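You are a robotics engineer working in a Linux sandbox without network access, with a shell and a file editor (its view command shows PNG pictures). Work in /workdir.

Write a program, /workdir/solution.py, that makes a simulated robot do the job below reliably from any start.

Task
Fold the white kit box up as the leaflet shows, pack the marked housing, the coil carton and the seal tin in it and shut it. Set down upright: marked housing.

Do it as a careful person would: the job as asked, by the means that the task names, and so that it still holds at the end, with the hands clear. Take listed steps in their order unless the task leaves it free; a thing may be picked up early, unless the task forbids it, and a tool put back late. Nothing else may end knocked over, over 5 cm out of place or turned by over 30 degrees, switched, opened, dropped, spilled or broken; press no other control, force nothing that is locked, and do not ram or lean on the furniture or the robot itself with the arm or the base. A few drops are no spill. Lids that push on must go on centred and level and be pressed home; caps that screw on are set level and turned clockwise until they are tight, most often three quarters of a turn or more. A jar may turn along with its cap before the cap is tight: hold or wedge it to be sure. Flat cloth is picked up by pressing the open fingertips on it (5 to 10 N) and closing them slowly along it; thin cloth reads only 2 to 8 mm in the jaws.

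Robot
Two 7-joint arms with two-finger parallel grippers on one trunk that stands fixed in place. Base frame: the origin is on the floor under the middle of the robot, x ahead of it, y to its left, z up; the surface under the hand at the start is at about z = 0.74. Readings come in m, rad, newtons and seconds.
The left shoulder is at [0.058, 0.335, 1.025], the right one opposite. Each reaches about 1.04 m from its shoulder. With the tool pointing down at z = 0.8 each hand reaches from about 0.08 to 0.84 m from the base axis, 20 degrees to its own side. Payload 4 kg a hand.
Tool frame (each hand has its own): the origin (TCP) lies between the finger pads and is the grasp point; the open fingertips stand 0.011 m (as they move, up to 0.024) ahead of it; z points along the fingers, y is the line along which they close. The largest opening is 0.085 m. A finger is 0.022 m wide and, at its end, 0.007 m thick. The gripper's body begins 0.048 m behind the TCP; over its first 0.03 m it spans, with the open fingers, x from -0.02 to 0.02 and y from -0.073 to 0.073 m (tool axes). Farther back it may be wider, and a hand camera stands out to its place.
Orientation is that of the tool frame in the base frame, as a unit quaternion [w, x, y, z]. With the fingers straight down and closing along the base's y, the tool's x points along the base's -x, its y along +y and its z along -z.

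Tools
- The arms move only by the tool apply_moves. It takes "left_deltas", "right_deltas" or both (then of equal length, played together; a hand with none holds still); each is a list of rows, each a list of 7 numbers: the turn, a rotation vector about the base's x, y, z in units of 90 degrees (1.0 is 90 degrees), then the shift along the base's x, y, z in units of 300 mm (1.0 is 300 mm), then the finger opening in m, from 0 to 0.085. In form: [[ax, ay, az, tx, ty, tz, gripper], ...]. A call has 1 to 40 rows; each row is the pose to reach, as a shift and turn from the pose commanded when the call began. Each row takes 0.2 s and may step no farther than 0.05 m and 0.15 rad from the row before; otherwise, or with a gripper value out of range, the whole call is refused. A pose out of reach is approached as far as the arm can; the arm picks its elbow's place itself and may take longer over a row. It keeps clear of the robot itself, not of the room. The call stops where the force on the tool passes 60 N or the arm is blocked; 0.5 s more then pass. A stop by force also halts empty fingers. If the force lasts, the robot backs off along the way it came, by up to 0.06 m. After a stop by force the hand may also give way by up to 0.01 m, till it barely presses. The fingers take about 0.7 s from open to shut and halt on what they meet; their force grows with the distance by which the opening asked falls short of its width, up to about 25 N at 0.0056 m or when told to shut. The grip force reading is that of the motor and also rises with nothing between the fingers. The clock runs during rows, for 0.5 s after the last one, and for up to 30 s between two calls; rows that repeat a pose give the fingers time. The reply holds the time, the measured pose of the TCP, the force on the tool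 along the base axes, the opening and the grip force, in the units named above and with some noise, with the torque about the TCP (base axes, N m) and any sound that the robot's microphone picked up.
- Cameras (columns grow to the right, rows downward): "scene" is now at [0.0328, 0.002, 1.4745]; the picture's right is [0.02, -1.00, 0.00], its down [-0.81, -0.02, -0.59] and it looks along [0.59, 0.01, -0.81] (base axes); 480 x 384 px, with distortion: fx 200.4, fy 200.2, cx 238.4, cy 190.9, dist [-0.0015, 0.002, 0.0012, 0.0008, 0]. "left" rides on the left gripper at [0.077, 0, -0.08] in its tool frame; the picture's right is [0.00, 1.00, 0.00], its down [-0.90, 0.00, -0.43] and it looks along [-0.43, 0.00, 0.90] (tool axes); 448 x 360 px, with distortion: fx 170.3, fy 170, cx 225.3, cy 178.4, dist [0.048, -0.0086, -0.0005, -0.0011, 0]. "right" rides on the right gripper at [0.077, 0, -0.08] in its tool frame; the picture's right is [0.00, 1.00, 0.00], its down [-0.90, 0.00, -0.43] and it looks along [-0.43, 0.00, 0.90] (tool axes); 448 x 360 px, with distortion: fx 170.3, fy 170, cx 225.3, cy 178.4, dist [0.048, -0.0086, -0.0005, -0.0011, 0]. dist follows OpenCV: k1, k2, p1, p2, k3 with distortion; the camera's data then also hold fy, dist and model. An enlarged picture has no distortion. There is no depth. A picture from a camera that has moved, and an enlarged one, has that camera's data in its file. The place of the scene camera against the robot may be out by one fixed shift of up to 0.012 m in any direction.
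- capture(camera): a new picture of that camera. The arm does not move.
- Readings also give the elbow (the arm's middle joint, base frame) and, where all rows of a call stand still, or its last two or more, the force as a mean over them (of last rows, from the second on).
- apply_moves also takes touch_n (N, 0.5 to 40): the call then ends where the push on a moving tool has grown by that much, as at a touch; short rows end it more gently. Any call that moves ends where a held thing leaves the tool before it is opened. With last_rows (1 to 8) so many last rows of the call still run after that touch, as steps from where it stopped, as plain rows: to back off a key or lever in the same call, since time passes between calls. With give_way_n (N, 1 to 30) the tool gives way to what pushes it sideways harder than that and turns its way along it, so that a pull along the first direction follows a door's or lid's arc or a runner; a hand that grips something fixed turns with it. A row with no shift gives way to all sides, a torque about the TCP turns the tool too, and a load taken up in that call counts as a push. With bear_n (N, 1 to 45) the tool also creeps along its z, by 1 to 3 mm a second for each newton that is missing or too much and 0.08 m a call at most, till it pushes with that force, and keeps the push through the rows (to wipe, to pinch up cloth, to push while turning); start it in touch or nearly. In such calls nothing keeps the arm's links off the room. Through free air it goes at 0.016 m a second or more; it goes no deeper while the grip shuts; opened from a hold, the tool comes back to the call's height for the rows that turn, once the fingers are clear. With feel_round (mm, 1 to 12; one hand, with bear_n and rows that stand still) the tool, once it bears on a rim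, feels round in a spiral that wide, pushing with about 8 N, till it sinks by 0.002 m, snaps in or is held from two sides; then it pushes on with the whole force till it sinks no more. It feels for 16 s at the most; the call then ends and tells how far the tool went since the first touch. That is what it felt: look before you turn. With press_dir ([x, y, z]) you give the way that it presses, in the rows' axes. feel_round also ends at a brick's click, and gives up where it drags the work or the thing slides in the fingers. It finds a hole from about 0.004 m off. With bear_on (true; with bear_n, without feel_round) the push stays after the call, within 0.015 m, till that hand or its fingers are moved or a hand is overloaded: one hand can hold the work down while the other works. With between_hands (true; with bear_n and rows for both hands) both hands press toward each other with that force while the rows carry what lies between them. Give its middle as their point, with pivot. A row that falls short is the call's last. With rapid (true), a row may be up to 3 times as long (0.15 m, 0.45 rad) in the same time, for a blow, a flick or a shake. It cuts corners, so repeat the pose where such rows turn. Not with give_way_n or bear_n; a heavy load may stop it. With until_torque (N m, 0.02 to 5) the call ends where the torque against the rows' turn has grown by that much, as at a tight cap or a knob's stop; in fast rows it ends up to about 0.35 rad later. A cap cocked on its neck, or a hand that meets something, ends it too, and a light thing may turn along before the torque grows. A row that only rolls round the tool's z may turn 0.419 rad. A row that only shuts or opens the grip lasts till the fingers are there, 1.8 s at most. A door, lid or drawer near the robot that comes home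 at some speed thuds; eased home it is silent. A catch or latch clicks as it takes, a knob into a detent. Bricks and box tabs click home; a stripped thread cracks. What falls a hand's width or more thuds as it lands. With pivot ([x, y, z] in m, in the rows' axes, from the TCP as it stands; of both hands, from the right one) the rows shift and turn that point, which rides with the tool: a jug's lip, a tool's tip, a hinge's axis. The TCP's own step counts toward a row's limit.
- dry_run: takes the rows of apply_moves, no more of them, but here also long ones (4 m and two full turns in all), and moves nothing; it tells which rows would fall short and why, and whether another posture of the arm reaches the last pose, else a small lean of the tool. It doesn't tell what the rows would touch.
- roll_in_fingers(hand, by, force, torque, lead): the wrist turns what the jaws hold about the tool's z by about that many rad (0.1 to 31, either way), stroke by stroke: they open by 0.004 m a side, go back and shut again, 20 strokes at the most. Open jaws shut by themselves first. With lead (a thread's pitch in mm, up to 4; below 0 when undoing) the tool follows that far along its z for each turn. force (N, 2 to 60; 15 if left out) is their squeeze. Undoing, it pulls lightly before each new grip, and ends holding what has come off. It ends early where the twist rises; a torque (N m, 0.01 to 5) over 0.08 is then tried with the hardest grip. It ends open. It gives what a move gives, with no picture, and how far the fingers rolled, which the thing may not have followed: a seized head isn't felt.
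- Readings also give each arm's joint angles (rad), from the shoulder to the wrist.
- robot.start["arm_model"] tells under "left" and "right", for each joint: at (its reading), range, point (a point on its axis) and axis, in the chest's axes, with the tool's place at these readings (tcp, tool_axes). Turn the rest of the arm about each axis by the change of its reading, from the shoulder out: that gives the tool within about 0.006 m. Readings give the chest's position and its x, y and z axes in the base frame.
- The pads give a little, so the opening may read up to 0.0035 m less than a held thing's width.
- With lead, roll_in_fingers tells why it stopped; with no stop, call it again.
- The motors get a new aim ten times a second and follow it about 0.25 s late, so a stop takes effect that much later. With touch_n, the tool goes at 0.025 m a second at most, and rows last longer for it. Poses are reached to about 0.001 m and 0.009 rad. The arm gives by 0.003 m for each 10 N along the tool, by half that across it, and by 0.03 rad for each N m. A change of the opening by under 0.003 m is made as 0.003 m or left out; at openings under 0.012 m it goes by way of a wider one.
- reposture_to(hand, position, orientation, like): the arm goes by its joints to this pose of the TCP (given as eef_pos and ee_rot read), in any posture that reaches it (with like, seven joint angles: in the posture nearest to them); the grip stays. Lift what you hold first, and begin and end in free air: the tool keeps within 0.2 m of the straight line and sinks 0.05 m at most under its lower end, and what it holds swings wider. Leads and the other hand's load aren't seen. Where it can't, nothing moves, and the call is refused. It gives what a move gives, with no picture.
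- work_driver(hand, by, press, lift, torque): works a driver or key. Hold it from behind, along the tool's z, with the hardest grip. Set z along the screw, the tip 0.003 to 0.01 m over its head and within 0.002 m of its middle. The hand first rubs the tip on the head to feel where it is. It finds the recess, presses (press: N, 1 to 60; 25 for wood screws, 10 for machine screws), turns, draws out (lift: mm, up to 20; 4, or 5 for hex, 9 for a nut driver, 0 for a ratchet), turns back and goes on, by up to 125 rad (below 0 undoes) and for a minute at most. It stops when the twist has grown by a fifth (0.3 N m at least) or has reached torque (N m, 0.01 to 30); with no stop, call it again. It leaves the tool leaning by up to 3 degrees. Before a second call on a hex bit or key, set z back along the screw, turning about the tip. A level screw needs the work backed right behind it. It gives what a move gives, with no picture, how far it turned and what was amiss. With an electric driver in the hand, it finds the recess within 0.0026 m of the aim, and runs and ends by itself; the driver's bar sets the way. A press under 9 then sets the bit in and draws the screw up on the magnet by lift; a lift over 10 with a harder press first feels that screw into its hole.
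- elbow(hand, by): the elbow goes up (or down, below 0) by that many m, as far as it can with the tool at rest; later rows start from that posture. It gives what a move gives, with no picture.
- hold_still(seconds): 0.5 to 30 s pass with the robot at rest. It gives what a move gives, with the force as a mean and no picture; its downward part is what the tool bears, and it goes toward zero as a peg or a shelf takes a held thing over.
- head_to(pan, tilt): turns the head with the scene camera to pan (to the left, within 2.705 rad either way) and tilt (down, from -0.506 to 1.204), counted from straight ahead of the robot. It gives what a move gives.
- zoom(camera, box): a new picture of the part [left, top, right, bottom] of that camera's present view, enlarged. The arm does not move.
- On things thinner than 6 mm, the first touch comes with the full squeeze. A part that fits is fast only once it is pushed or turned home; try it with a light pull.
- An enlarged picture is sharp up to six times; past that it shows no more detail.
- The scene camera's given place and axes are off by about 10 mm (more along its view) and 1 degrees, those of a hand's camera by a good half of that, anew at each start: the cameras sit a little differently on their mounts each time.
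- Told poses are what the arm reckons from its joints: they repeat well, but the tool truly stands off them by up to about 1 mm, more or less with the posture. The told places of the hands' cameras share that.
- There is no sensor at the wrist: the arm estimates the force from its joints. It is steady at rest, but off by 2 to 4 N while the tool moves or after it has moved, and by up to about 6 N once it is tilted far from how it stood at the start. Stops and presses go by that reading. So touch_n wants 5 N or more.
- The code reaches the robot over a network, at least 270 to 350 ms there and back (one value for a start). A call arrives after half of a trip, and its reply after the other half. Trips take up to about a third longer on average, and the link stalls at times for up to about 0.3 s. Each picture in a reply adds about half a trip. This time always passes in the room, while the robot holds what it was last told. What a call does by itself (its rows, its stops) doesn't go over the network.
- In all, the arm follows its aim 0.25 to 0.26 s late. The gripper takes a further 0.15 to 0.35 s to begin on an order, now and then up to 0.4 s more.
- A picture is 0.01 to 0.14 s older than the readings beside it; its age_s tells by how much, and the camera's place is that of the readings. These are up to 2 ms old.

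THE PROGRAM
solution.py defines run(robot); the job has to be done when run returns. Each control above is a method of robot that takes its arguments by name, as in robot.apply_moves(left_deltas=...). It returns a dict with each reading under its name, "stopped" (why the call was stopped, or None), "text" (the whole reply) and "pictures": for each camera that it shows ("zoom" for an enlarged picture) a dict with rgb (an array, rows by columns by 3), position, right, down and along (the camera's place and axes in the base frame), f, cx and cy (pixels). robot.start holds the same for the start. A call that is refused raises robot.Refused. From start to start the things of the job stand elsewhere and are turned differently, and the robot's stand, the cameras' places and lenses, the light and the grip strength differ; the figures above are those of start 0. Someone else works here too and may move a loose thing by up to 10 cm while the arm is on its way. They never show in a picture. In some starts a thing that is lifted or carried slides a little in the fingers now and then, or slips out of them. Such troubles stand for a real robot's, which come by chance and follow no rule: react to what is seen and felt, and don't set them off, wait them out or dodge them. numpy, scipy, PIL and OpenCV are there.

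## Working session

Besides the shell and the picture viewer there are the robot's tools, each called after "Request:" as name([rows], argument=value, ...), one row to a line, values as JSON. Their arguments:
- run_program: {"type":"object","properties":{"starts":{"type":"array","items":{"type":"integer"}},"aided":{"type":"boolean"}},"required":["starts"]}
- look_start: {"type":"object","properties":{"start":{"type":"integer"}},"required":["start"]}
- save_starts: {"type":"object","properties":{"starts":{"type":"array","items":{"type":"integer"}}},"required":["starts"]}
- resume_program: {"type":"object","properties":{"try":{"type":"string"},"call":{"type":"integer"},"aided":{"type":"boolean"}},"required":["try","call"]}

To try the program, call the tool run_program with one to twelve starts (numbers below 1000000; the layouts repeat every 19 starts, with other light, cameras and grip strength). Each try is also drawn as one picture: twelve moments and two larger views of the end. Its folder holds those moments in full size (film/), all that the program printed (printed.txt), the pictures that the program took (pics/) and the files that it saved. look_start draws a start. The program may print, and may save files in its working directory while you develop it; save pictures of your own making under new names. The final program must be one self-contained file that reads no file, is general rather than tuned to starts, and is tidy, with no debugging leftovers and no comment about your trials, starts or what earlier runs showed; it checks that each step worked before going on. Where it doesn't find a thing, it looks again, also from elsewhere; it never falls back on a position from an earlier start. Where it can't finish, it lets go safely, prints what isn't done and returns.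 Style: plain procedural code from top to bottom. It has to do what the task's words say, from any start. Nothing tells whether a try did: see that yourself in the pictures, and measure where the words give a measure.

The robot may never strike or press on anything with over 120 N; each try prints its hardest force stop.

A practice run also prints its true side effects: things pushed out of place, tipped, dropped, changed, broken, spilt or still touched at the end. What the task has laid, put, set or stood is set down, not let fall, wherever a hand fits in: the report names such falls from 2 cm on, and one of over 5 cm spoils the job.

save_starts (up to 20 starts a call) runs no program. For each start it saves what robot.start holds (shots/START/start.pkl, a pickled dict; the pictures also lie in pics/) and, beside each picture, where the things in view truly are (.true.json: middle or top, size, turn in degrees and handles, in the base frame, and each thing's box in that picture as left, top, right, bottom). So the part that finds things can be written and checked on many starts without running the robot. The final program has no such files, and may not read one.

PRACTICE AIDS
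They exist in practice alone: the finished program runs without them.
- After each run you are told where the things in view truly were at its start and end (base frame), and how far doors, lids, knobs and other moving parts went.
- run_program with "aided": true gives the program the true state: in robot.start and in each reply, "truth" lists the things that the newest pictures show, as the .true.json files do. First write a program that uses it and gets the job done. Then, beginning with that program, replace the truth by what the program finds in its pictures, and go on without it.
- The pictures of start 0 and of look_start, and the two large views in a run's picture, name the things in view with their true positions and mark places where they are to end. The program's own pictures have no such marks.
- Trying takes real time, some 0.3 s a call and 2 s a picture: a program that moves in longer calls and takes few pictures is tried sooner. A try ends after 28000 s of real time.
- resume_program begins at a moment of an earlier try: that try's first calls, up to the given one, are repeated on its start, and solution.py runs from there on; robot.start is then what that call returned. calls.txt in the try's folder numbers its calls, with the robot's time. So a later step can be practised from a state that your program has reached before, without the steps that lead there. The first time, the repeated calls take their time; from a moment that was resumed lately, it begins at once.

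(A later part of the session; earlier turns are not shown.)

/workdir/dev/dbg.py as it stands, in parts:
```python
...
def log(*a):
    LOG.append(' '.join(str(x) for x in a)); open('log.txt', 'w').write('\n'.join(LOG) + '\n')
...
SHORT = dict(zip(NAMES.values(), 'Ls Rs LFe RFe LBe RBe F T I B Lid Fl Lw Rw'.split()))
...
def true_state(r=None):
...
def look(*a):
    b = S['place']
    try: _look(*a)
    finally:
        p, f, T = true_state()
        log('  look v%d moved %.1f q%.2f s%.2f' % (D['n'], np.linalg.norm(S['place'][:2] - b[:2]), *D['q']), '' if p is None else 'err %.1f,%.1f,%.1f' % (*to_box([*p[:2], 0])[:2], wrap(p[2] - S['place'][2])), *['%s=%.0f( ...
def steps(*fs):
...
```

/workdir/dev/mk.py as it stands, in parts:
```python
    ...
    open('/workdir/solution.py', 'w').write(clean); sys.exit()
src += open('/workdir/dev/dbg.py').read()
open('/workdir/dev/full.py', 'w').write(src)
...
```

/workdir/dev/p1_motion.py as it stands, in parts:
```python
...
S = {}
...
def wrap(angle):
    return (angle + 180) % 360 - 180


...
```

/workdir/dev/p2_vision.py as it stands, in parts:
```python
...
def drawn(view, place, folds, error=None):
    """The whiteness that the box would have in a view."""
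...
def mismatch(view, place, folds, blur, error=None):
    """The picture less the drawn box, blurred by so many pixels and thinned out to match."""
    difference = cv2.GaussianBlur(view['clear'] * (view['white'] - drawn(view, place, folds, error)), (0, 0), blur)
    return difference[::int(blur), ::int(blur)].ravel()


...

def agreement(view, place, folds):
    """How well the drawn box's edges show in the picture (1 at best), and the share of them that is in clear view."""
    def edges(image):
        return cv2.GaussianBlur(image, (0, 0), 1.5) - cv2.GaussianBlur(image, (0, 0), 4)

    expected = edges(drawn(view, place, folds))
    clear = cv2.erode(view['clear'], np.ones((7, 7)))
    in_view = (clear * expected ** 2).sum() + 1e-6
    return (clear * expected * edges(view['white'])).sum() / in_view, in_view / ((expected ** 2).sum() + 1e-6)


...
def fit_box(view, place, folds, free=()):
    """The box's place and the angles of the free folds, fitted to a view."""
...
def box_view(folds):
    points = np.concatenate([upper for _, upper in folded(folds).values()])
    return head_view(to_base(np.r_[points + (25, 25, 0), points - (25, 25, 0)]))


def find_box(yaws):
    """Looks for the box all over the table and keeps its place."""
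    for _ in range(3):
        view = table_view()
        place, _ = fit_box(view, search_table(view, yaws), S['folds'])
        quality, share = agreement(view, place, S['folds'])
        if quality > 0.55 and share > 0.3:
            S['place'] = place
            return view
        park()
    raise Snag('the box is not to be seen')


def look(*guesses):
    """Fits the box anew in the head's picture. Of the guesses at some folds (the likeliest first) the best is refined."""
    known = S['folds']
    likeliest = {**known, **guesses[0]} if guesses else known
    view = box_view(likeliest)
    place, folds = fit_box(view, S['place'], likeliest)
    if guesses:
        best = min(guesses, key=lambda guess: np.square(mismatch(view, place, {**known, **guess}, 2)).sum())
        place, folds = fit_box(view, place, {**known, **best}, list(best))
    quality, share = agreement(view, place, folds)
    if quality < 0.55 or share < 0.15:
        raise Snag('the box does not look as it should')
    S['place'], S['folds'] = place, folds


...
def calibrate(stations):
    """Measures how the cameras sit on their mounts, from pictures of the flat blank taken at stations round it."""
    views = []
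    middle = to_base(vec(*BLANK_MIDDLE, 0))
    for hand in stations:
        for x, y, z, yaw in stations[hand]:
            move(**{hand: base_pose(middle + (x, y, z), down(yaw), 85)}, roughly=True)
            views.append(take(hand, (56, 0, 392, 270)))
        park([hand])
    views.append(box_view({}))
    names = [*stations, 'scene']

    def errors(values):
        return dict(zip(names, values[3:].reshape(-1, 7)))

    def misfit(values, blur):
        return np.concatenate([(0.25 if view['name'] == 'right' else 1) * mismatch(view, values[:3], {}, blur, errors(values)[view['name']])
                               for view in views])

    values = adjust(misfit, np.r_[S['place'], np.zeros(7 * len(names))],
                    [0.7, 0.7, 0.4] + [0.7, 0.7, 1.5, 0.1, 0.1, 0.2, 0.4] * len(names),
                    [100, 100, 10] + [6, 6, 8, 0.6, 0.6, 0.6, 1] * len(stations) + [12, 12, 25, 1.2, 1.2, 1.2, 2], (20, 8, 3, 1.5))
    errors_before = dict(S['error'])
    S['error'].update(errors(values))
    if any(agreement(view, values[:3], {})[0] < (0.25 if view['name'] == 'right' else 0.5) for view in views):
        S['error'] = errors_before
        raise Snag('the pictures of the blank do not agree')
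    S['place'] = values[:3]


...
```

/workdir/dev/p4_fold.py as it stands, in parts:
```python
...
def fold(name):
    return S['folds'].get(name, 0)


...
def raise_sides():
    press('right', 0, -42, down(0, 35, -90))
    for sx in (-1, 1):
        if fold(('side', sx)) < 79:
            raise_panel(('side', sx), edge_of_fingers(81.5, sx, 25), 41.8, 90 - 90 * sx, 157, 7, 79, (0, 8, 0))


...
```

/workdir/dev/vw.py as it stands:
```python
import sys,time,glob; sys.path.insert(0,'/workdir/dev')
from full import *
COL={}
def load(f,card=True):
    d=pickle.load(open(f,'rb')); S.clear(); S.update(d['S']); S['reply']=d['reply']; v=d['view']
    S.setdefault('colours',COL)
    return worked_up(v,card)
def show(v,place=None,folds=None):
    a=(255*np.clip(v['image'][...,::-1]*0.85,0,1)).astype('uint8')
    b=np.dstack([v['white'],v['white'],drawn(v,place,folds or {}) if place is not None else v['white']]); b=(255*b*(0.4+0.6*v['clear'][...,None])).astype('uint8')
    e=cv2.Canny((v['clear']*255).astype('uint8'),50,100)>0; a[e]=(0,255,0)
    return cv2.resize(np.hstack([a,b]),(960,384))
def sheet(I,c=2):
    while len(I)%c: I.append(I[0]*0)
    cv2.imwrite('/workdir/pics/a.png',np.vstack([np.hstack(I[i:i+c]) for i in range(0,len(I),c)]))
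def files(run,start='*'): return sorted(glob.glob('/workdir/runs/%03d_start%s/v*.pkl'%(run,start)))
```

```bash
cd /workdir; for d in runs/045_*; do echo "== ${d#*_}: $(tail -1 $d/log.txt) | $(tail -1 $d/printed.txt | cut -c1-100)"; grep -E "SNAG|ERR|out of reach|clearing" $d/log.txt | cut -c1-170; done
```

```text
== start38: end t379 cpu 18 | Not done: roll the front wall over, raise the wings, raise the flap, pack the marked housing, pack t
SNAG roll the front wall over the box does not look as it should
SNAG roll the front wall over the box does not look as it should
SNAG roll the front wall over the box does not look as it should
SNAG roll the front wall over the box does not look as it should
SNAG roll the front wall over the box does not look as it should
== start39: end t329 cpu 17 | Not done: turn the front ears in, raise the front wall, roll the front wall over, raise the wings, r
SNAG turn the front ears in the box does not look as it should
SNAG turn the front ears in the box does not look as it should
SNAG turn the front ears in the box does not look as it should
SNAG turn the front ears in the box does not look as it should
SNAG turn the front ears in the box does not look as it should
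== start40: end t266 cpu 15 | Not done: turn the front ears in, raise the front wall, roll the front wall over, raise the wings, r
SNAG turn the front ears in the box does not look as it should
SNAG turn the front ears in the box does not look as it should
SNAG turn the front ears in the box does not look as it should
SNAG turn the front ears in the box does not look as it should
SNAG turn the front ears in the box does not look as it should
== start41: end t331 cpu 16 | Not done: raise the sides, turn the back ears in, turn the front ears in, raise the front wall, roll
SNAG raise the sides a panel of the box does not stay up
SNAG raise the sides a panel of the box does not stay up
SNAG raise the sides a panel of the box does not stay up
SNAG raise the sides a panel of the box does not stay up
SNAG raise the sides a panel of the box does not stay up
== start43: end t462 cpu 21 | Not done: roll the front wall over, raise the wings, raise the flap, pack the marked housing, pack t
SNAG turn the front ears in the box does not look as it should
SNAG roll the front wall over the box does not look as it should
SNAG roll the front wall over the box does not look as it should
SNAG roll the front wall over the box does not look as it should
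SNAG roll the front wall over the box does not look as it should
SNAG roll the front wall over the box does not look as it should
== start45: end t293 cpu 14 | Not done: turn the front ears in, raise the front wall, roll the front wall over, raise the wings, r
SNAG turn the front ears in the box does not look as it should
SNAG turn the front ears in the box does not look as it should
SNAG turn the front ears in the box does not look as it should
SNAG turn the front ears in the box does not look as it should
SNAG turn the front ears in the box does not look as it should
== start46: end t380 cpu 19 | Not done: turn the front ears in, raise the front wall, roll the front wall over, raise the wings, r
SNAG turn the front ears in the box does not look as it should
SNAG turn the front ears in the box does not look as it should
SNAG turn the front ears in the box does not look as it should
SNAG turn the front ears in the box does not look as it should
SNAG turn the front ears in the box does not look as it should
== start47: end t308 cpu 15 | Could not turn the front ears in: the box does not look as it should.
SNAG raise the sides a panel of the box does not stay up
SNAG turn the front ears in the box does not look as it should
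ERR 252, in look
== start52: end t262 cpu 15 | Not done: turn the front ears in, raise the front wall, roll the front wall over, raise the wings, r
SNAG turn the front ears in the box does not look as it should
SNAG turn the front ears in the box does not look as it should
SNAG turn the front ears in the box does not look as it should
SNAG turn the front ears in the box does not look as it should
SNAG turn the front ears in the box does not look as it should
== start53: end t320 cpu 17 | Not done: roll the front wall over, raise the wings, raise the flap, pack the marked housing, pack t
SNAG roll the front wall over the box does not look as it should
SNAG roll the front wall over the box does not look as it should
SNAG roll the front wall over the box does not look as it should
SNAG roll the front wall over the box does not look as it should
SNAG roll the front wall over the box does not look as it should
== start54: end t305 cpu 15 | Not done: raise the sides, turn the back ears in, turn the front ears in, raise the front wall, roll
SNAG raise the sides a panel of the box does not stay up
SNAG raise the sides a panel of the box does not stay up
SNAG raise the sides a panel of the box does not stay up
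SNAG raise the sides a panel of the box does not stay up
SNAG raise the sides a panel of the box does not stay up
== start55: end t314 cpu 16 | Not done: raise the sides, turn the back ears in, turn the front ears in, raise the front wall, roll
SNAG raise the sides a panel of the box does not stay up
SNAG raise the sides a panel of the box does not stay up
SNAG raise the sides a panel of the box does not stay up
SNAG raise the sides a panel of the box does not stay up
SNAG raise the sides a panel of the box does not stay up
```

```bash
cd /workdir; for s in 38 39 41 43; do echo "== $s"; grep -E "^[A-Z]|look|over t|roll" runs/045_start$s/log.txt | sed -E 's/ off .*//; s/ moved [0-9.]+//' | cut -c1-110 | awk '/SIDES/{p=1} p' | head -34 | tail -n +2; done | grep -v "^SNAG" | head -110; tail -22 runs/045_start47/log.txt | cut -c1-160 | tail -14
```

```text
== 38
  look v24 q0.96 s0.82 err -0.6,-0.8,-0.3
  look v25 q0.96 s0.33 err -0.4,-0.9,-0.3 Ls=14(12)
  over t211 Ls=142 LFe=-13 LBe=-13
  look v26 q0.76 s0.80 err -0.7,-1.0,-0.4 Ls=88(86)
  look v27 q0.75 s0.75 err -0.6,-1.0,-0.6 Rs=20(20)
  over t242 Ls=86 Rs=139 LFe=-13 RFe=-7 RBe=-7
  look v28 q0.75 s0.81 err -0.6,-0.8,-0.2 Rs=83(84)
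TURN THE BACK EARS IN
  ear over t262 Ls=86 Rs=82 LFe=-13 RFe=-7 RBe=154
  look v29 q0.74 s0.81 err -0.8,-0.8,-0.3 RBe=87(88)
  ear over t277 Ls=84 Rs=80 LFe=-13 RFe=-7 LBe=153 RBe=88
  look v30 q0.70 s0.81 err -0.7,-0.8,-0.3 LBe=85(87)
TURN THE FRONT EARS IN
  look v31 q0.58 s0.78 err -1.5,-1.1,-0.7
  ear over t304 Ls=83 Rs=79 RFe=157 LBe=87 RBe=88
  look v32 q0.61 s0.79 err -1.1,-1.2,-0.6 RFe=93(91)
  ear over t321 Ls=85 Rs=79 LFe=153 RFe=91 LBe=87 RBe=88
  look v33 q0.72 s0.79 err -1.0,-1.3,-0.6 LFe=90(88)
RAISE THE FRONT WALL
  look v34 q0.67 s0.72 err -1.8,-1.7,-0.7 F=-4(1) T=17(8) I=34(38)
  look v35 q0.58 s0.77 err -1.8,-1.9,-0.6 F=47(46) T=1(9) I=35(38)
ROLL THE FRONT WALL OVER
  roll t361 Ls=83 Rs=79 LFe=90 RFe=91 LBe=87 RBe=88 F=90 T=10 I=43 B=1
  look v36 q0.50 s0.69 err -1.8,-1.9,-0.6 F=47(90) T=1(10) I=35(43)
  look v38 q0.53 s1.00 err -3.2,-2.6,-1.1
  look v40 q0.53 s1.00 err -3.3,-2.7,-1.1
  look v42 q0.53 s1.00 err -3.1,-2.7,-1.0
  look v44 q0.53 s1.00 err -3.1,-2.8,-1.1
== 39
  look v21 q0.96 s0.81 err 0.2,0.7,0.2
  look v22 q0.95 s0.26 err 0.2,1.1,0.3 Ls=14(12)
  over t176 Ls=142 LFe=-13 LBe=-13
  look v23 q0.75 s0.78 err -0.2,0.6,0.3 Ls=88(88)
  look v24 q0.75 s0.73 err 0.1,0.9,-0.0 Rs=20(19)
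  over t207 Ls=88 Rs=140 LFe=-17 RFe=-8 RBe=-8
  look v25 q0.73 s0.79 err 0.0,0.8,0.1 Rs=85(85)
TURN THE BACK EARS IN
  ear over t228 Ls=88 Rs=82 LFe=-17 RFe=-10 RBe=156
  look v26 q0.73 s0.79 err -0.3,0.7,-0.1 RBe=89(89)
  ear over t246 Ls=85 Rs=81 LFe=-17 RFe=-10 LBe=156 RBe=89
  look v27 q0.65 s0.79 err -0.1,0.6,-0.0 LBe=90(90)
TURN THE FRONT EARS IN
  look v28 q0.52 s0.77 err -1.5,-2.1,-0.1
  look v30 q0.61 s1.00 err -0.4,1.0,-0.2
  look v34 q0.51 s0.77 err -0.5,0.4,-0.1
  look v36 q0.61 s1.00 err -0.8,0.7,-0.3
  look v40 q0.52 s0.77 err -0.5,0.7,-0.2
  look v42 q0.61 s1.00 err -1.0,1.0,-0.3
  look v46 q0.51 s0.77 err -0.5,0.9,-0.1
  look v48 q0.60 s1.00 err -0.3,1.0,-0.3
  look v52 q0.51 s0.78 err -0.4,0.8,-0.1
== 41
  look v20 q0.92 s0.82 err 1.0,-0.1,0.4
  look v21 q0.96 s0.31 err 1.1,0.5,0.3 Ls=13(12)
  over t144 Ls=142 LFe=-13 LBe=-13
  look v22 q0.84 s0.78 err 0.7,-0.0,0.2 Ls=60(87)
  look v24 q0.85 s1.00 err 0.9,-0.2,0.3
  look v28 q0.83 s0.78 err 0.8,-0.1,0.0
  over t185 Ls=146 LFe=-26 LBe=-26
  look v29 q0.83 s0.79 err 0.7,-0.2,0.1 Ls=59(91)
  look v31 q0.84 s1.00 err 0.9,-0.2,0.1
  look v35 q0.84 s0.78 err 0.6,-0.1,0.2
  over t227 Ls=149 LFe=-37 LBe=-37
  look v36 q0.85 s0.79 err 0.9,0.0,0.2 Ls=60(91)
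  look v38 q0.87 s1.00 err 0.6,-0.2,0.1
  look v42 q0.86 s0.78 err 0.6,-0.0,0.2
  over t269 Ls=149 LFe=-38 LBe=-38
  look v43 q0.86 s0.78 err 0.6,0.1,0.0 Ls=60(91)
  look v45 q0.87 s1.00 err 0.8,-0.4,0.1
  look v49 q0.86 s0.79 err 0.5,-0.1,0.1
  over t311 Ls=150 LFe=-40 LBe=-40
  look v50 q0.85 s0.78 err 0.7,-0.1,0.1 Ls=60(91)
== 43
  look v23 q0.93 s0.83 err 0.3,1.0,0.3
  look v24 q0.95 s0.33 err 0.4,1.3,0.3 Ls=13(12)
  over t225 Ls=142 LFe=-12 LBe=-12
  look v25 q0.75 s0.80 err 0.3,1.0,0.2 Ls=88(87)
  look v26 q0.74 s0.75 err 0.4,1.1,-0.2 Rs=20(19)
  over t256 Ls=87 Rs=140 LFe=-14 RFe=-8 RBe=-8
  look v27 q0.72 s0.80 err 0.2,1.5,-0.2 Rs=85(85)
TURN THE BACK EARS IN
  ear over t275 Ls=87 Rs=83 LFe=-14 RFe=-10 RBe=154
  look v28 q0.74 s0.81 err -0.1,1.3,-0.3 RBe=88(88)
  ear over t292 Ls=84 Rs=82 LFe=-14 RFe=-10 LBe=156 RBe=88
  look v29 q0.68 s0.81 err -0.1,1.3,-0.3 LBe=88(89)
TURN THE FRONT EARS IN
  look v30 q0.55 s0.77 err -1.7,-1.4,-0.4
  look v32 q0.65 s1.00 err 0.0,1.0,-0.4
  look v36 q0.56 s0.77 err -0.2,1.1,-0.2
  ear over t338 Ls=83 Rs=80 RFe=154 LBe=89 RBe=88
  look v37 q0.58 s0.78 err -0.2,0.9,-0.2 RFe=91(89)
  ear over t354 Ls=84 Rs=80 LFe=156 RFe=89 LBe=89 RBe=88
  look v38 q0.69 s0.78 err -0.1,0.8,-0.1 LFe=91(89)
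RAISE THE FRONT WALL
  look v39 q0.65 s0.72 err -0.9,0.6,-0.3 F=-4(1) T=13(11) I=37(33)
  look v40 q0.60 s0.77 err -0.9,0.8,-0.2 F=44(44) T=19(11) I=20(33)
ROLL THE FRONT WALL OVER
  roll t395 Ls=83 Rs=80 LFe=89 RFe=89 LBe=89 RBe=88 F=88 T=14 I=38
  look v41 q0.48 s0.69 err -0.9,0.8,-0.2 F=44(88) T=19(14) I=20(38)
  look v43 q0.57 s1.00 err -0.7,1.2,-0.4
  look v47 q0.49 s0.77 err -0.8,1.0,-0.4
  look v49 q0.57 s1.00 err -0.8,1.2,-0.5
  look v53 q0.50 s0.77 err -0.9,1.0,-0.5
  look v32 moved 0.4 q0.72 s0.76 err -0.3,0.3,0.1 LBe=88(88)
TURN THE FRONT EARS IN
  look v33 moved 0.0 q0.55 s0.72 err -2.0,-2.9,-0.4
SNAG turn the front ears in the box does not look as it should
  look v35 moved 1.1 q0.64 s1.00 err -0.5,0.1,-0.4
  look v39 moved 0.5 q0.56 s0.78 err -0.7,0.2,-0.5
  press f0 1 k 2.3 t289 Ls=85 Rs=82 RFe=-10 LBe=88 RBe=89 off -0.7,0.2,-0.5 | L 0,41,5 F-5,0,28 g0 R 7,-632,250 F-0,1,0 g85
  ear over t299 Ls=85 Rs=78 RFe=158 LBe=88 RBe=89 off -0.4,-0.0,-0.5 | L 0,41,5 F-4,0,28 g0 R 57,-31,10 F-2,1,1 g0
ERR 252, in look
    log('  look v%d moved %.1f q%.2f s%.2f' % (D['n'], np.linalg.norm(S['place'][:2] - b[:2]), *D['q']), '' if p is None else 'err %.1f,%.1f,%.1f' % (*to_box([*
                                                                                                                                                                
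KeyError: ('ear', 1, -1)

end t308 cpu 15
```

```bash
cd /workdir; cat > dev/w13.py <<'E'
import sys; sys.path.insert(0,'/workdir/dev')
from vw import *
I=[]
for a in sys.argv[1:]:
    r,st,n=map(int,a.split(':'))
    v=load(files(r,st)[n-1]); p,f,T=true_state(); f={**S['folds'],**f}
    p2,_=fit_box(v,S['place'],f); print(a,'q with true folds %.2f'%agreement(v,p2,f)[0], p2-p)
    I.append(cv2.resize(show(v,p2,f),(800,320)))
sheet(I,2)
E
python3 dev/w13.py 45:41:22 45:39:28 45:39:30 45:38:36 45:43:41 45:38:38
```

```text
45:41:22 q with true folds 0.87 [-0.3  0.1 -0.1]
45:39:28 q with true folds 0.77 [ 0.1 -0.7 -0.1]
45:39:30 q with true folds 0.61 [ 0.3 -1.   0.1]
45:38:36 q with true folds 0.75 [1.8 2.2 0.8]
45:43:41 q with true folds 0.74 [0.8 0.1 0.2]
45:38:38 q with true folds 0.70 [2.3 1.1 1. ]
```

View /workdir/pics/a.png

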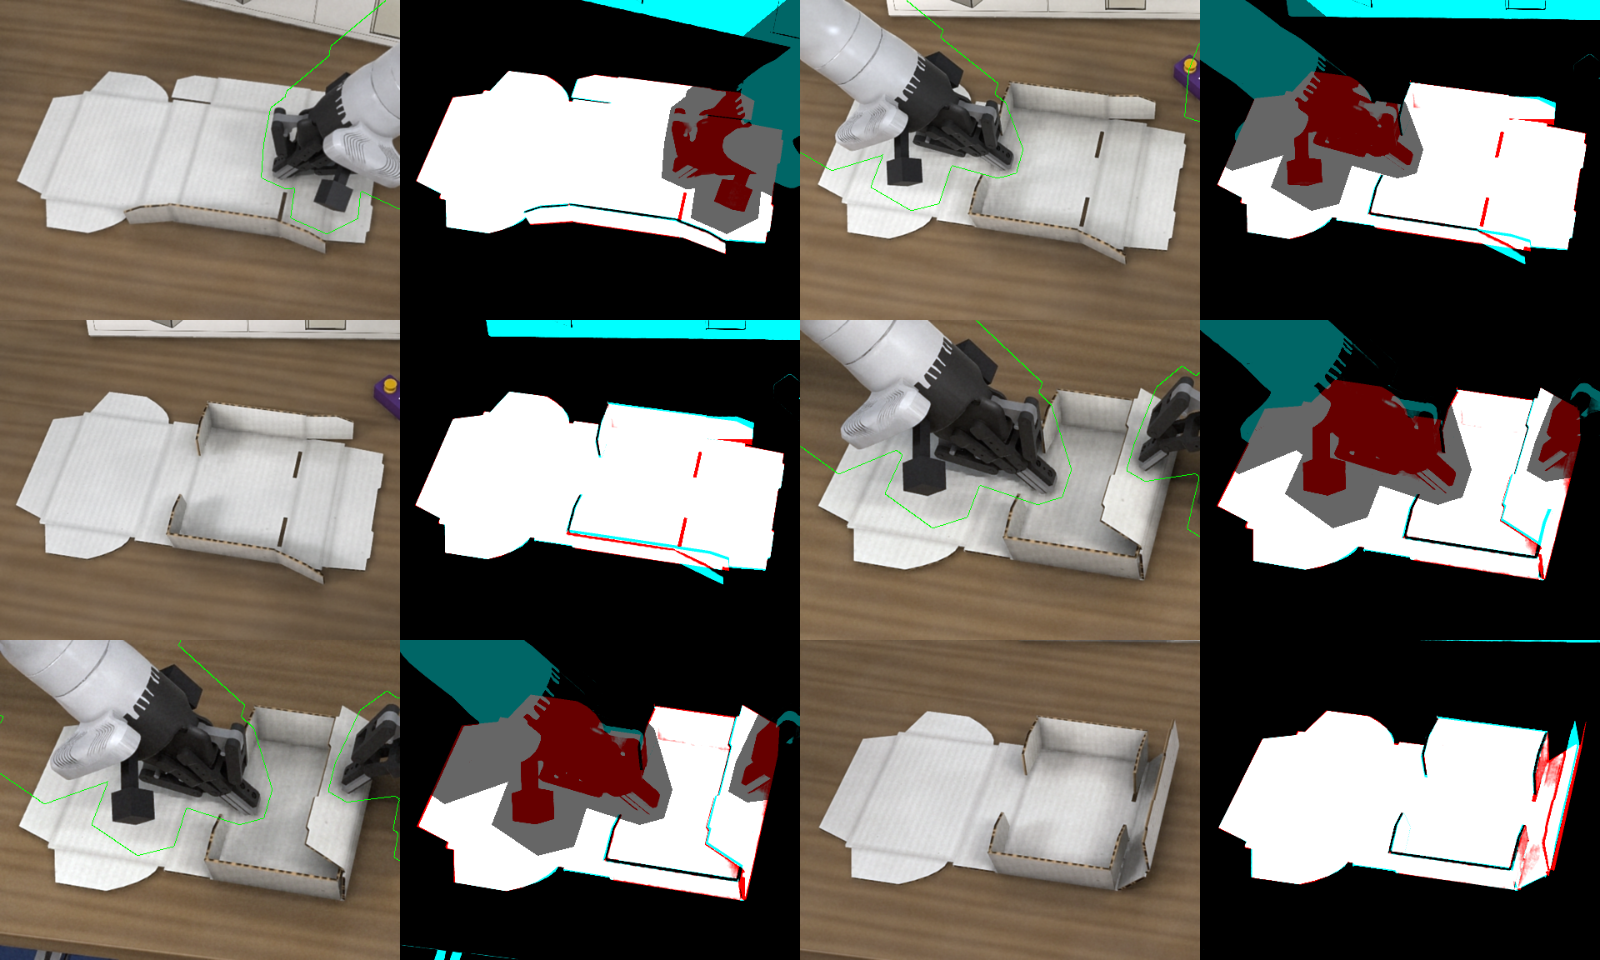

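```bash
cd /workdir; nproc; cat > dev/w14.py <<'E'
import sys; sys.path.insert(0,'/workdir/dev')
from vw import *
import re
from multiprocessing import Pool
cv2.setNumThreads(1)
def agr(view, place, folds, a, b):
    def edges(image): return cv2.GaussianBlur(image, (0, 0), a) - cv2.GaussianBlur(image, (0, 0), b)
    expected = edges(drawn(view, place, folds)); clear = cv2.erode(view['clear'], np.ones((int(2*b-1),)*2))
    return (clear * expected * edges(view['white'])).sum() / ((clear * expected ** 2).sum() + 1e-6)
def one(a):
    r,st,n=a; F=files(r,st)
    if n>=len(F): return
    folds=pickle.load(open(F[n],'rb'))['S']['folds']
    v=load(F[n-1]); p,f,T=true_state()
    if p is None or not folds: return
    out=[]
    for free in ([],[k for k in folds if k[0]=='side'],[k for k in folds if folds[k]>5]):
        t=time.time(); p2,f2=fit_box(v,S['place'],folds,free)
        out+=[np.linalg.norm((p2-p)[:2]),abs(wrap(p2[2]-p[2])),agr(v,p2,f2,1.5,4),agr(v,p2,f2,4,10),max([0]+[abs(f2[k]-f[k]) for k in free if k in f]),time.time()-t]
    bad,_=fit_box(v,p+(50,-60,15),folds); out+=[np.linalg.norm((bad-p)[:2]),0,agr(v,bad,folds,1.5,4),agr(v,bad,folds,4,10),0,0]
    return out
jobs=[]
for r,sts in ((43,(8,9)),(45,(38,40,43,46,52,53))):
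    for st in sts:
        jobs+=[(r,st,int(m)) for m in re.findall(r'look v(\d+)',open('/workdir/runs/%03d_start%d/log.txt'%(r,st)).read())][:(30 if r==43 else 13)]
with Pool() as P: R=np.array([x for x in P.map(one,jobs) if x]).reshape(-1,4,6)
np.set_printoptions(precision=2)
print(len(R),'cols: err yaw q q_coarse folderr time')
for i in range(4):
    X=R[:,i] if i<3 else R[R[:,3,0]>10,3]
    print(i,len(X),'mean',X.mean(0),'min',X.min(0),'max',X.max(0))
E
time python3 dev/w14.py
```

```text
2
108 cols: err yaw q q_coarse folderr time
0 108 mean [1.39 0.38 0.67 0.87 0.   0.09] min [0.05 0.02 0.11 0.38 0.   0.08] max [5.23 2.1  0.98 1.   0.   0.11]
1 108 mean [1.33 0.33 0.77 0.9  3.32 0.11] min [0.02 0.01 0.29 0.39 0.   0.09] max [ 4.58  1.74  0.98  1.   80.57  0.18]
2 108 mean [ 1.25  0.34  0.78  0.91 13.84  0.16] min [0.11 0.01 0.26 0.41 0.05 0.09] max [ 3.4   1.9   0.98  1.   91.72  0.41]
3 108 mean [60.19  0.    0.01 -0.05  0.    0.  ] min [44.7   0.   -0.03 -0.14  0.    0.  ] max [86.47  0.    0.09  0.16  0.    0.  ]
real	0m26.502s
user	0m51.560s
sys	0m0.366s
```

```bash
cd /workdir; python3 - <<'E'
def sub(f,a,b):
    s=open(f).read(); assert s.count(a)==1,(f,a,s.count(a)); open(f,'w').write(s.replace(a,b))
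f='dev/p2_vision.py'
sub(f,'''def agreement(view, place, folds):''','''def agreement(view, place, folds, blur=4):''')
sub(f,'''        return cv2.GaussianBlur(image, (0, 0), 1.5) - cv2.GaussianBlur(image, (0, 0), 4)''','''        return cv2.GaussianBlur(image, (0, 0), blur) - cv2.GaussianBlur(image, (0, 0), 2.5 * blur)''')
sub(f,'''np.ones((7, 7)))
    in_view''','''np.ones((int(5 * blur),) * 2))
    in_view''')
sub(f,"agreement(view, values[:3], {})[0] <","agreement(view, values[:3], {}, 1.5)[0] <")
sub(f,"if quality > 0.55 and share > 0.3:","if quality > 0.6 and share > 0.25:")
sub(f,'''    view = box_view(likeliest)
    place, folds = fit_box(view, S['place'], likeliest)
    if guesses:
        best = min(guesses, key=lambda guess: np.square(mismatch(view, place, {**known, **guess}, 2)).sum())
        place, folds = fit_box(view, place, {**known, **best}, list(best))
    quality, share = agreement(view, place, folds)
    if quality < 0.55 or share < 0.15:''','''    sides = [name for name in known if name[0] == 'side' and known[name] > 60]
    view = box_view(likeliest)
    place, folds = fit_box(view, S['place'], likeliest, sides)
    if guesses:
        best = min(guesses, key=lambda guess: np.square(mismatch(view, place, {**folds, **guess}, 2)).sum())
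        place, folds = fit_box(view, place, {**folds, **best}, list(dict.fromkeys([*best, *sides])))
    quality, share = agreement(view, place, folds)
    if quality < 0.45 or share < 0.1:''')
sub('dev/p4_fold.py',"41.8, 90 - 90 * sx, 157, 7, 79,","41.8, 90 - 90 * sx, 145, 8, 72,")
sub('dev/p4_fold.py',"if fold(('side', sx)) < 79:","if fold(('side', sx)) < 70:")
sub('dev/dbg.py',"(SHORT[n], S['folds'][n],","(SHORT[n], fold(n),")
E
python3 dev/mk.py JOB
```

```text
(no output)
```

Request:
run_program(starts=[39,41,47,53,55], aided=true)

```text
start 39: the program ran to its end; ended at 551 s after 218 calls; force stops 0; side effects: kit housing is still touched; picture: runs/046_start39/film.png
truly, at the start (base frame, m): white kit box middle [0.336, 0.071, 0.741], turned -6.0 degrees; marked housing middle [0.577, -0.008, 0.756], turned -132.0 degrees; white kit box inside top [0.336, 0.073, 0.743], turned -6.0 degrees; coil carton middle [0.602, -0.106, 0.755], turned 51.0 degrees; seal tin middle [0.266, -0.133, 0.75], turned 29.0 degrees; white kit box right back ear middle [0.447, 0.142, 0.741], turned to 0.0 degrees (shut 90.0, open 0.0); white kit box right lid wing middle [0.445, 0.224, 0.741], turned to 0.0 degrees (shut 90.0, open 0.0); white kit box back wall middle [0.344, 0.154, 0.741], turned to -0.0 degrees (shut 90.0, open 0.0); white kit box lid middle [0.352, 0.231, 0.741], turned to -0.0 degrees (shut 90.0, open 0.0); white kit box right side middle [0.438, 0.06, 0.741], turned to 0.0 degrees (shut 90.0, open 0.0); red air hose middle [0.41, -0.335, 0.743]; white kit box lid flap middle [0.36, 0.304, 0.741], turned to 0.0 degrees (shut 90.0, open 0.0); white kit box left lid wing middle [0.26, 0.244, 0.741], turned to 0.0 degrees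 (shut 90.0, open 0.0); white kit box left back ear middle [0.242, 0.164, 0.741], turned to 0.0 degrees (shut 90.0, open 0.0); white kit box right front ear middle [0.429, -0.025, 0.741], turned to -0.0 degrees (shut 90.0, open 0.0); white kit box front wall middle [0.327, -0.012, 0.741], turned to -0.0 degrees (shut 90.0, open 0.0)
truly, at the end (base frame, m): white kit box middle [0.438, 0.163, 0.742], turned -10.0 degrees; marked housing middle [0.436, 0.174, 0.808], turned -100.0 degrees; white kit box inside top [0.438, 0.165, 0.743], turned -10.0 degrees; coil carton middle [0.602, -0.106, 0.755], turned 51.0 degrees; seal tin middle [0.266, -0.133, 0.75], turned 29.0 degrees; white kit box wall top middle [0.428, 0.105, 0.785], turned to 80.3 degrees (shut 90.0, open 0.0); white kit box inner wall middle [0.429, 0.109, 0.764], turned to 98.6 degrees (shut 90.0, open 0.0); white kit box front wall middle [0.428, 0.102, 0.763], turned to 89.4 degrees (shut 90.0, open 0.0); white kit box left back ear middle [0.391, 0.231, 0.764], turned to 87.5 degrees (shut 90.0, open 0.0); white kit box left side middle [0.357, 0.177, 0.763], turned to 88.6 degrees (shut 90.0, open 0.0); white kit box right back ear middle [0.505, 0.211, 0.764], turned to 89.8 degrees (shut 90.0, open 0.0); white kit box left front ear middle [0.374, 0.115, 0.764], turned to 89.5 degrees (shut 90.0, open 0.0); white kit box right side middle [0.519, 0.149, 0.763], turned to 88.6 degrees (shut 90.0, open 0.0); white kit box right front ear middle [0.482, 0.096, 0.764], turned to 89.5 degrees (shut 90.0, open 0.0); white kit box back wall middle [0.452, 0.245, 0.742], turned to -0.0 degrees (shut 90.0, open 0.0); white kit box lid middle [0.465, 0.322, 0.742], turned to 0.0 degrees (shut 90.0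, open 0.0)
truly, parts that move: white kit box right back ear turns from 90 (shut) to 0 (open) degrees: 0 at the start, -3.6 to 155.7 on the way, 89.8 at the end; white kit box right lid wing turns from 90 (shut) to 0 (open) degrees: 0 at the start, 0 to 169 on the way, 100 at the end; white kit box back wall turns from 90 (shut) to 0 (open) degrees: -0 at the start, -1.1 to 0.9 on the way, -0 at the end; white kit box lid turns from 90 (shut) to 0 (open) degrees: -0 at the start, -0.1 to 0.2 on the way, 0 at the end; white kit box right side turns from 90 (shut) to 0 (open) degrees: 0 at the start, 0 to 136.2 on the way, 88.6 at the end; white kit box lid flap turns from 90 (shut) to 0 (open) degrees: 0 at the start, 0 to 97.8 on the way, 54.3 at the end; white kit box left lid wing turns from 90 (shut) to 0 (open) degrees: 0 at the start, 0 to 170.3 on the way, 100.8 at the end; white kit box left back ear turns from 90 (shut) to 0 (open) degrees: 0 at the start, -12.2 to 153.2 on the way, 87.5 at the end
Could not raise the wings: a panel of the box does not stay up.

start 41: the program ran to its end; ended at 520 s after 215 calls; force stops 0; side effects: kit housing is still touched; picture: runs/046_start41/film.png
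truly, at the start (base frame, m): white kit box middle [0.5, 0.157, 0.741], turned 58.0 degrees; marked housing middle [0.45, -0.111, 0.756], turned -99.0 degrees; white kit box inside top [0.498, 0.158, 0.743], turned 58.0 degrees; coil carton middle [0.543, -0.172, 0.755], turned -146.0 degrees; seal tin middle [0.335, -0.075, 0.75], turned -152.0 degrees; white kit box right side middle [0.555, 0.244, 0.741], turned to 0.0 degrees (shut 90.0, open 0.0); white kit box back wall middle [0.429, 0.201, 0.741], turned to -0.0 degrees (shut 90.0, open 0.0); white kit box right back ear middle [0.485, 0.288, 0.741], turned to 0.0 degrees (shut 90.0, open 0.0); white kit box front wall middle [0.57, 0.112, 0.741], turned to -0.0 degrees (shut 90.0, open 0.0); white kit box right front ear middle [0.627, 0.198, 0.741], turned to -0.0 degrees (shut 90.0, open 0.0); white kit box left front ear middle [0.516, 0.024, 0.741], turned to -0.0 degrees (shut 90.0, open 0.0); white kit box wall top middle [0.591, 0.099, 0.741], turned to -0.0 degrees (shut 90.0, open 0.0); white kit box left side middle [0.444, 0.07, 0.741], turned to 0.0 degrees (shut 90.0, open 0.0); white kit box lid middle [0.364, 0.243, 0.741], turned to -0.0 degrees (shut 90.0, open 0.0); white kit box inner wall middle [0.612, 0.085, 0.741], turned to 0.0 degrees (shut 90.0, open 0.0); white kit box left back ear middle [0.375, 0.114, 0.741], turned to 0.0 degrees (shut 90.0, open 0.0)
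truly, at the end (base frame, m): white kit box middle [0.479, 0.158, 0.742], turned -5.0 degrees; marked housing middle [0.475, 0.166, 0.808], turned -95.0 degrees; white kit box inside top [0.479, 0.159, 0.743], turned -5.0 degrees; coil carton middle [0.543, -0.172, 0.755], turned -146.0 degrees; seal tin middle [0.335, -0.075, 0.75], turned -152.0 degrees; white kit box wall top middle [0.474, 0.099, 0.784], turned to 92.5 degrees (shut 90.0, open 0.0); white kit box inner wall middle [0.474, 0.103, 0.763], turned to 86.5 degrees (shut 90.0, open 0.0); white kit box front wall middle [0.474, 0.096, 0.763], turned to 89.3 degrees (shut 90.0, open 0.0); white kit box left back ear middle [0.427, 0.221, 0.763], turned to 87.7 degrees (shut 90.0, open 0.0); white kit box left side middle [0.397, 0.164, 0.763], turned to 89.5 degrees (shut 90.0, open 0.0); white kit box right back ear middle [0.541, 0.212, 0.763], turned to 88.4 degrees (shut 90.0, open 0.0); white kit box left front ear middle [0.42, 0.104, 0.763], turned to 89.5 degrees (shut 90.0, open 0.0); white kit box right side middle [0.56, 0.151, 0.763], turned to 89.5 degrees (shut 90.0, open 0.0); white kit box right front ear middle [0.528, 0.095, 0.763], turned to 89.5 degrees (shut 90.0, open 0.0); white kit box back wall middle [0.486, 0.241, 0.742], turned to -0.0 degrees (shut 90.0, open 0.0); white kit box lid middle [0.492, 0.318, 0.742], turned to 0.1 degrees (shut 90.0, open 0.0)
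truly, parts that move: white kit box right side turns from 90 (shut) to 0 (open) degrees: 0 at the start, 0 to 136.9 on the way, 89.5 at the end; white kit box back wall turns from 90 (shut) to 0 (open) degrees: -0 at the start, -0.4 to 0.6 on the way, -0 at the end; white kit box right back ear turns from 90 (shut) to 0 (open) degrees: 0 at the start, -5.3 to 154.7 on the way, 88.4 at the end; white kit box front wall turns from 90 (shut) to 0 (open) degrees: -0 at the start, -0 to 91.6 on the way, 89.3 at the end; white kit box right front ear turns from 90 (shut) to 0 (open) degrees: -0 at the start, -5.3 to 155.4 on the way, 89.5 at the end; white kit box left front ear turns from 90 (shut) to 0 (open) degrees: -0 at the start, -11.7 to 153.2 on the way, 89.5 at the end; white kit box wall top turns from 90 (shut) to 0 (open) degrees: -0 at the start, -0 to 94 on the way, 92.5 at the end; white kit box left side turns from 90 (shut) to 0 (open) degrees: 0 at the start, -0.1 to 140 on the way, 89.5 at the end
Could not raise the sides: a panel of the box does not stay up.

start 47: the program ran to its end; ended at 514 s after 205 calls; force stops 0; side effects: kit housing is still touched; picture: runs/046_start47/film.png
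truly, at the start (base frame, m): white kit box middle [0.458, 0.259, 0.741], turned -13.0 degrees; marked housing middle [0.495, -0.148, 0.756], turned -162.0 degrees; white kit box inside top [0.458, 0.261, 0.743], turned -13.0 degrees; coil carton middle [0.524, -0.039, 0.755], turned 77.0 degrees; seal tin middle [0.377, 0.044, 0.75], turned -128.0 degrees; white kit box lid middle [0.494, 0.416, 0.741], turned to -0.0 degrees (shut 90.0, open 0.0); white kit box back wall middle [0.476, 0.34, 0.741], turned to -0.0 degrees (shut 90.0, open 0.0); white kit box right lid wing middle [0.585, 0.398, 0.741], turned to 0.0 degrees (shut 90.0, open 0.0); white kit box right back ear middle [0.576, 0.317, 0.741], turned to 0.0 degrees (shut 90.0, open 0.0); white kit box lid flap middle [0.51, 0.488, 0.741], turned to 0.0 degrees (shut 90.0, open 0.0); white kit box left lid wing middle [0.404, 0.44, 0.741], turned to 0.0 degrees (shut 90.0, open 0.0); white kit box left back ear middle [0.376, 0.363, 0.741], turned to 0.0 degrees (shut 90.0, open 0.0); red air hose middle [0.46, -0.335, 0.743]; white kit box right side middle [0.558, 0.236, 0.741], turned to 0.0 degrees (shut 90.0, open 0.0); white kit box left side middle [0.357, 0.282, 0.741], turned to 0.0 degrees (shut 90.0, open 0.0); red plug middle [0.341, -0.305, 0.747], turned -90.0 degrees
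truly, at the end (base frame, m): white kit box middle [0.467, 0.26, 0.742], turned -4.0 degrees; marked housing middle [0.464, 0.271, 0.809], turned -94.0 degrees; white kit box inside top [0.467, 0.261, 0.743], turned -4.0 degrees; coil carton middle [0.524, -0.039, 0.755], turned 77.0 degrees; seal tin middle [0.377, 0.044, 0.75], turned -128.0 degrees; white kit box wall top middle [0.463, 0.201, 0.785], turned to 80.4 degrees (shut 90.0, open 0.0); white kit box inner wall middle [0.463, 0.205, 0.764], turned to 98.5 degrees (shut 90.0, open 0.0); white kit box front wall middle [0.463, 0.198, 0.763], turned to 89.4 degrees (shut 90.0, open 0.0); white kit box left back ear middle [0.414, 0.323, 0.764], turned to 87.9 degrees (shut 90.0, open 0.0); white kit box left side middle [0.385, 0.265, 0.763], turned to 88.6 degrees (shut 90.0, open 0.0); white kit box right back ear middle [0.529, 0.314, 0.764], turned to 88.5 degrees (shut 90.0, open 0.0); white kit box left front ear middle [0.408, 0.205, 0.764], turned to 89.5 degrees (shut 90.0, open 0.0); white kit box right side middle [0.549, 0.254, 0.763], turned to 88.6 degrees (shut 90.0, open 0.0); white kit box right front ear middle [0.518, 0.197, 0.764], turned to 89.5 degrees (shut 90.0, open 0.0); white kit box back wall middle [0.473, 0.343, 0.742], turned to -0.0 degrees (shut 90.0, open 0.0); white kit box lid middle [0.479, 0.42, 0.742], turned to 0.0 degrees (shut 90.0, open 0.0)
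truly, parts that move: white kit box lid turns from 90 (shut) to 0 (open) degrees: -0 at the start, -0.1 to 0.2 on the way, 0 at the end; white kit box back wall turns from 90 (shut) to 0 (open) degrees: -0 at the start, -0.6 to 0.6 on the way, -0 at the end; white kit box right lid wing turns from 90 (shut) to 0 (open) degrees: 0 at the start, 0 to 166.2 on the way, 98.3 at the end; white kit box right back ear turns from 90 (shut) to 0 (open) degrees: 0 at the start, -4.7 to 154.5 on the way, 88.5 at the end; white kit box lid flap turns from 90 (shut) to 0 (open) degrees: 0 at the start, 0 to 94.3 on the way, 52.4 at the end; white kit box left lid wing turns from 90 (shut) to 0 (open) degrees: 0 at the start, 0 to 165.3 on the way, 97.7 at the end; white kit box left back ear turns from 90 (shut) to 0 (open) degrees: 0 at the start, -9.9 to 153.5 on the way, 87.9 at the end; white kit box right side turns from 90 (shut) to 0 (open) degrees: 0 at the start, 0 to 136.6 on the way, 88.6 at the end
Could not raise the wings: a panel of the box does not stay up.

start 53: the program ran to its end; ended at 431 s after 185 calls; force stops 0; side effects: none; picture: runs/046_start53/film.png
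truly, at the start (base frame, m): white kit box middle [0.504, 0.144, 0.741], turned -15.0 degrees; marked housing middle [0.576, -0.134, 0.756], turned 166.0 degrees; white kit box inside top [0.504, 0.146, 0.743], turned -15.0 degrees; coil carton middle [0.414, -0.126, 0.755], turned -100.0 degrees; seal tin middle [0.707, -0.069, 0.75], turned 133.0 degrees; white kit box back wall middle [0.525, 0.224, 0.741], turned to -0.0 degrees (shut 90.0, open 0.0); white kit box left back ear middle [0.426, 0.25, 0.741], turned to 0.0 degrees (shut 90.0, open 0.0); red plug middle [0.441, -0.405, 0.747], turned -90.0 degrees; white kit box lid middle [0.545, 0.3, 0.741], turned to -0.0 degrees (shut 90.0, open 0.0); white kit box left side middle [0.404, 0.17, 0.741], turned to 0.0 degrees (shut 90.0, open 0.0); white kit box left lid wing middle [0.456, 0.326, 0.741], turned to 0.0 degrees (shut 90.0, open 0.0); white kit box right back ear middle [0.624, 0.197, 0.741], turned to 0.0 degrees (shut 90.0, open 0.0); red air hose middle [0.56, -0.435, 0.743]; white kit box right lid wing middle [0.636, 0.278, 0.741], turned to 0.0 degrees (shut 90.0, open 0.0); white kit box right side middle [0.604, 0.117, 0.741], turned to 0.0 degrees (shut 90.0, open 0.0); white kit box front wall middle [0.483, 0.063, 0.741], turned to -0.0 degrees (shut 90.0, open 0.0)
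truly, at the end (base frame, m): white kit box middle [0.506, 0.145, 0.742], turned -5.0 degrees; marked housing middle [0.561, -0.035, 0.756], turned 135.0 degrees; white kit box inside top [0.506, 0.147, 0.743], turned -5.0 degrees; coil carton middle [0.414, -0.126, 0.755], turned -100.0 degrees; seal tin middle [0.707, -0.069, 0.75], turned 133.0 degrees; white kit box wall top middle [0.501, 0.087, 0.784], turned to 92.4 degrees (shut 90.0, open 0.0); white kit box inner wall middle [0.502, 0.091, 0.763], turned to 86.6 degrees (shut 90.0, open 0.0); white kit box front wall middle [0.501, 0.084, 0.763], turned to 89.3 degrees (shut 90.0, open 0.0); white kit box left back ear middle [0.454, 0.209, 0.763], turned to 88.3 degrees (shut 90.0, open 0.0); white kit box left side middle [0.425, 0.152, 0.763], turned to 89.6 degrees (shut 90.0, open 0.0); white kit box right back ear middle [0.568, 0.2, 0.763], turned to 88.0 degrees (shut 90.0, open 0.0); white kit box left front ear middle [0.447, 0.091, 0.763], turned to 89.5 degrees (shut 90.0, open 0.0); white kit box right side middle [0.587, 0.139, 0.763], turned to 89.6 degrees (shut 90.0, open 0.0); white kit box right front ear middle [0.556, 0.083, 0.763], turned to 89.5 degrees (shut 90.0, open 0.0); white kit box back wall middle [0.513, 0.228, 0.742], turned to -0.0 degrees (shut 90.0, open 0.0); white kit box lid middle [0.519, 0.306, 0.742], turned to 0.1 degrees (shut 90.0, open 0.0)
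truly, parts that move: white kit box back wall turns from 90 (shut) to 0 (open) degrees: -0 at the start, -0.5 to 0.8 on the way, -0 at the end; white kit box left back ear turns from 90 (shut) to 0 (open) degrees: 0 at the start, -8.9 to 154.6 on the way, 88.3 at the end; white kit box lid turns from 90 (shut) to 0 (open) degrees: -0 at the start, -0.1 to 0.3 on the way, 0.1 at the end; white kit box left side turns from 90 (shut) to 0 (open) degrees: 0 at the start, -0.1 to 138.7 on the way, 89.6 at the end; white kit box left lid wing turns from 90 (shut) to 0 (open) degrees: 0 at the start, 0 to 167.4 on the way, 98.9 at the end; white kit box right back ear turns from 90 (shut) to 0 (open) degrees: 0 at the start, -4.6 to 154.8 on the way, 88 at the end; white kit box right lid wing turns from 90 (shut) to 0 (open) degrees: 0 at the start, 0 to 165.1 on the way, 97.5 at the end; white kit box right side turns from 90 (shut) to 0 (open) degrees: 0 at the start, 0 to 136.6 on the way, 89.6 at the end

start 55: the program ran to its end; ended at 454 s after 187 calls; force stops 0; side effects: kit housing is still touched; picture: runs/046_start55/film.png
truly, at the start (base frame, m): white kit box middle [0.437, 0.082, 0.741], turned 18.0 degrees; marked housing middle [0.539, -0.159, 0.756], turned 108.0 degrees; white kit box inside top [0.436, 0.084, 0.743], turned 18.0 degrees; coil carton middle [0.449, -0.184, 0.755], turned -101.0 degrees; seal tin middle [0.314, -0.163, 0.75], turned -126.0 degrees; white kit box right back ear middle [0.509, 0.193, 0.741], turned to 0.0 degrees (shut 90.0, open 0.0); white kit box right side middle [0.535, 0.114, 0.741], turned to 0.0 degrees (shut 90.0, open 0.0); white kit box right lid wing middle [0.474, 0.267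, 0.741], turned to 0.0 degrees (shut 90.0, open 0.0); white kit box back wall middle [0.411, 0.161, 0.741], turned to -0.0 degrees (shut 90.0, open 0.0); white kit box lid middle [0.387, 0.236, 0.741], turned to -0.0 degrees (shut 90.0, open 0.0); white kit box right front ear middle [0.561, 0.033, 0.741], turned to -0.0 degrees (shut 90.0, open 0.0); leaflet middle [0.759, 0.083, 0.873], turned -96.0 degrees; white kit box front wall middle [0.463, 0.003, 0.741], turned to -0.0 degrees (shut 90.0, open 0.0); white kit box lid flap middle [0.364, 0.305, 0.741], turned to 0.0 degrees (shut 90.0, open 0.0); white kit box left back ear middle [0.314, 0.129, 0.741], turned to 0.0 degrees (shut 90.0, open 0.0); white kit box wall top middle [0.47, -0.021, 0.741], turned to -0.0 degrees (shut 90.0, open 0.0)
truly, at the end (base frame, m): white kit box middle [0.471, 0.138, 0.742], turned -3.0 degrees; marked housing middle [0.466, 0.145, 0.807], turned 87.0 degrees; white kit box inside top [0.471, 0.14, 0.743], turned -3.0 degrees; coil carton middle [0.449, -0.184, 0.755], turned -101.0 degrees; seal tin middle [0.314, -0.163, 0.75], turned -126.0 degrees; white kit box wall top middle [0.468, 0.08, 0.785], turned to 89.0 degrees (shut 90.0, open 0.0); white kit box inner wall middle [0.468, 0.084, 0.763], turned to 90.1 degrees (shut 90.0, open 0.0); white kit box front wall middle [0.468, 0.077, 0.763], turned to 89.3 degrees (shut 90.0, open 0.0); white kit box left back ear middle [0.417, 0.2, 0.763], turned to 88.6 degrees (shut 90.0, open 0.0); white kit box left side middle [0.389, 0.143, 0.763], turned to 89.0 degrees (shut 90.0, open 0.0); white kit box left front ear middle [0.413, 0.083, 0.763], turned to 89.5 degrees (shut 90.0, open 0.0); white kit box right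 back ear middle [0.531, 0.194, 0.763], turned to 87.5 degrees (shut 90.0, open 0.0); white kit box right side middle [0.553, 0.134, 0.763], turned to 89.0 degrees (shut 90.0, open 0.0); white kit box right front ear middle [0.522, 0.077, 0.763], turned to 89.5 degrees (shut 90.0, open 0.0); white kit box back wall middle [0.475, 0.221, 0.742], turned to -0.0 degrees (shut 90.0, open 0.0); white kit box lid middle [0.479, 0.299, 0.741], turned to 0.0 degrees (shut 90.0, open 0.0)
truly, parts that move: white kit box right back ear turns from 90 (shut) to 0 (open) degrees: 0 at the start, -5.9 to 154.2 on the way, 87.5 at the end; white kit box right side turns from 90 (shut) to 0 (open) degrees: 0 at the start, 0 to 137.2 on the way, 89 at the end; white kit box right lid wing turns from 90 (shut) to 0 (open) degrees: 0 at the start, 0 to 163.9 on the way, 96.9 at the end; white kit box back wall turns from 90 (shut) to 0 (open) degrees: -0 at the start, -0.6 to 1 on the way, -0 at the end; white kit box lid turns from 90 (shut) to 0 (open) degrees: -0 at the start, -0.2 to 0.2 on the way, 0 at the end; white kit box right front ear turns from 90 (shut) to 0 (open) degrees: -0 at the start, -5.9 to 153 on the way, 89.5 at the end; white kit box front wall turns from 90 (shut) to 0 (open) degrees: -0 at the start, -0 to 92.3 on the way, 89.3 at the end; white kit box lid flap turns from 90 (shut) to 0 (open) degrees: 0 at the start, 0 to 94.2 on the way, 52.4 at the end
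```

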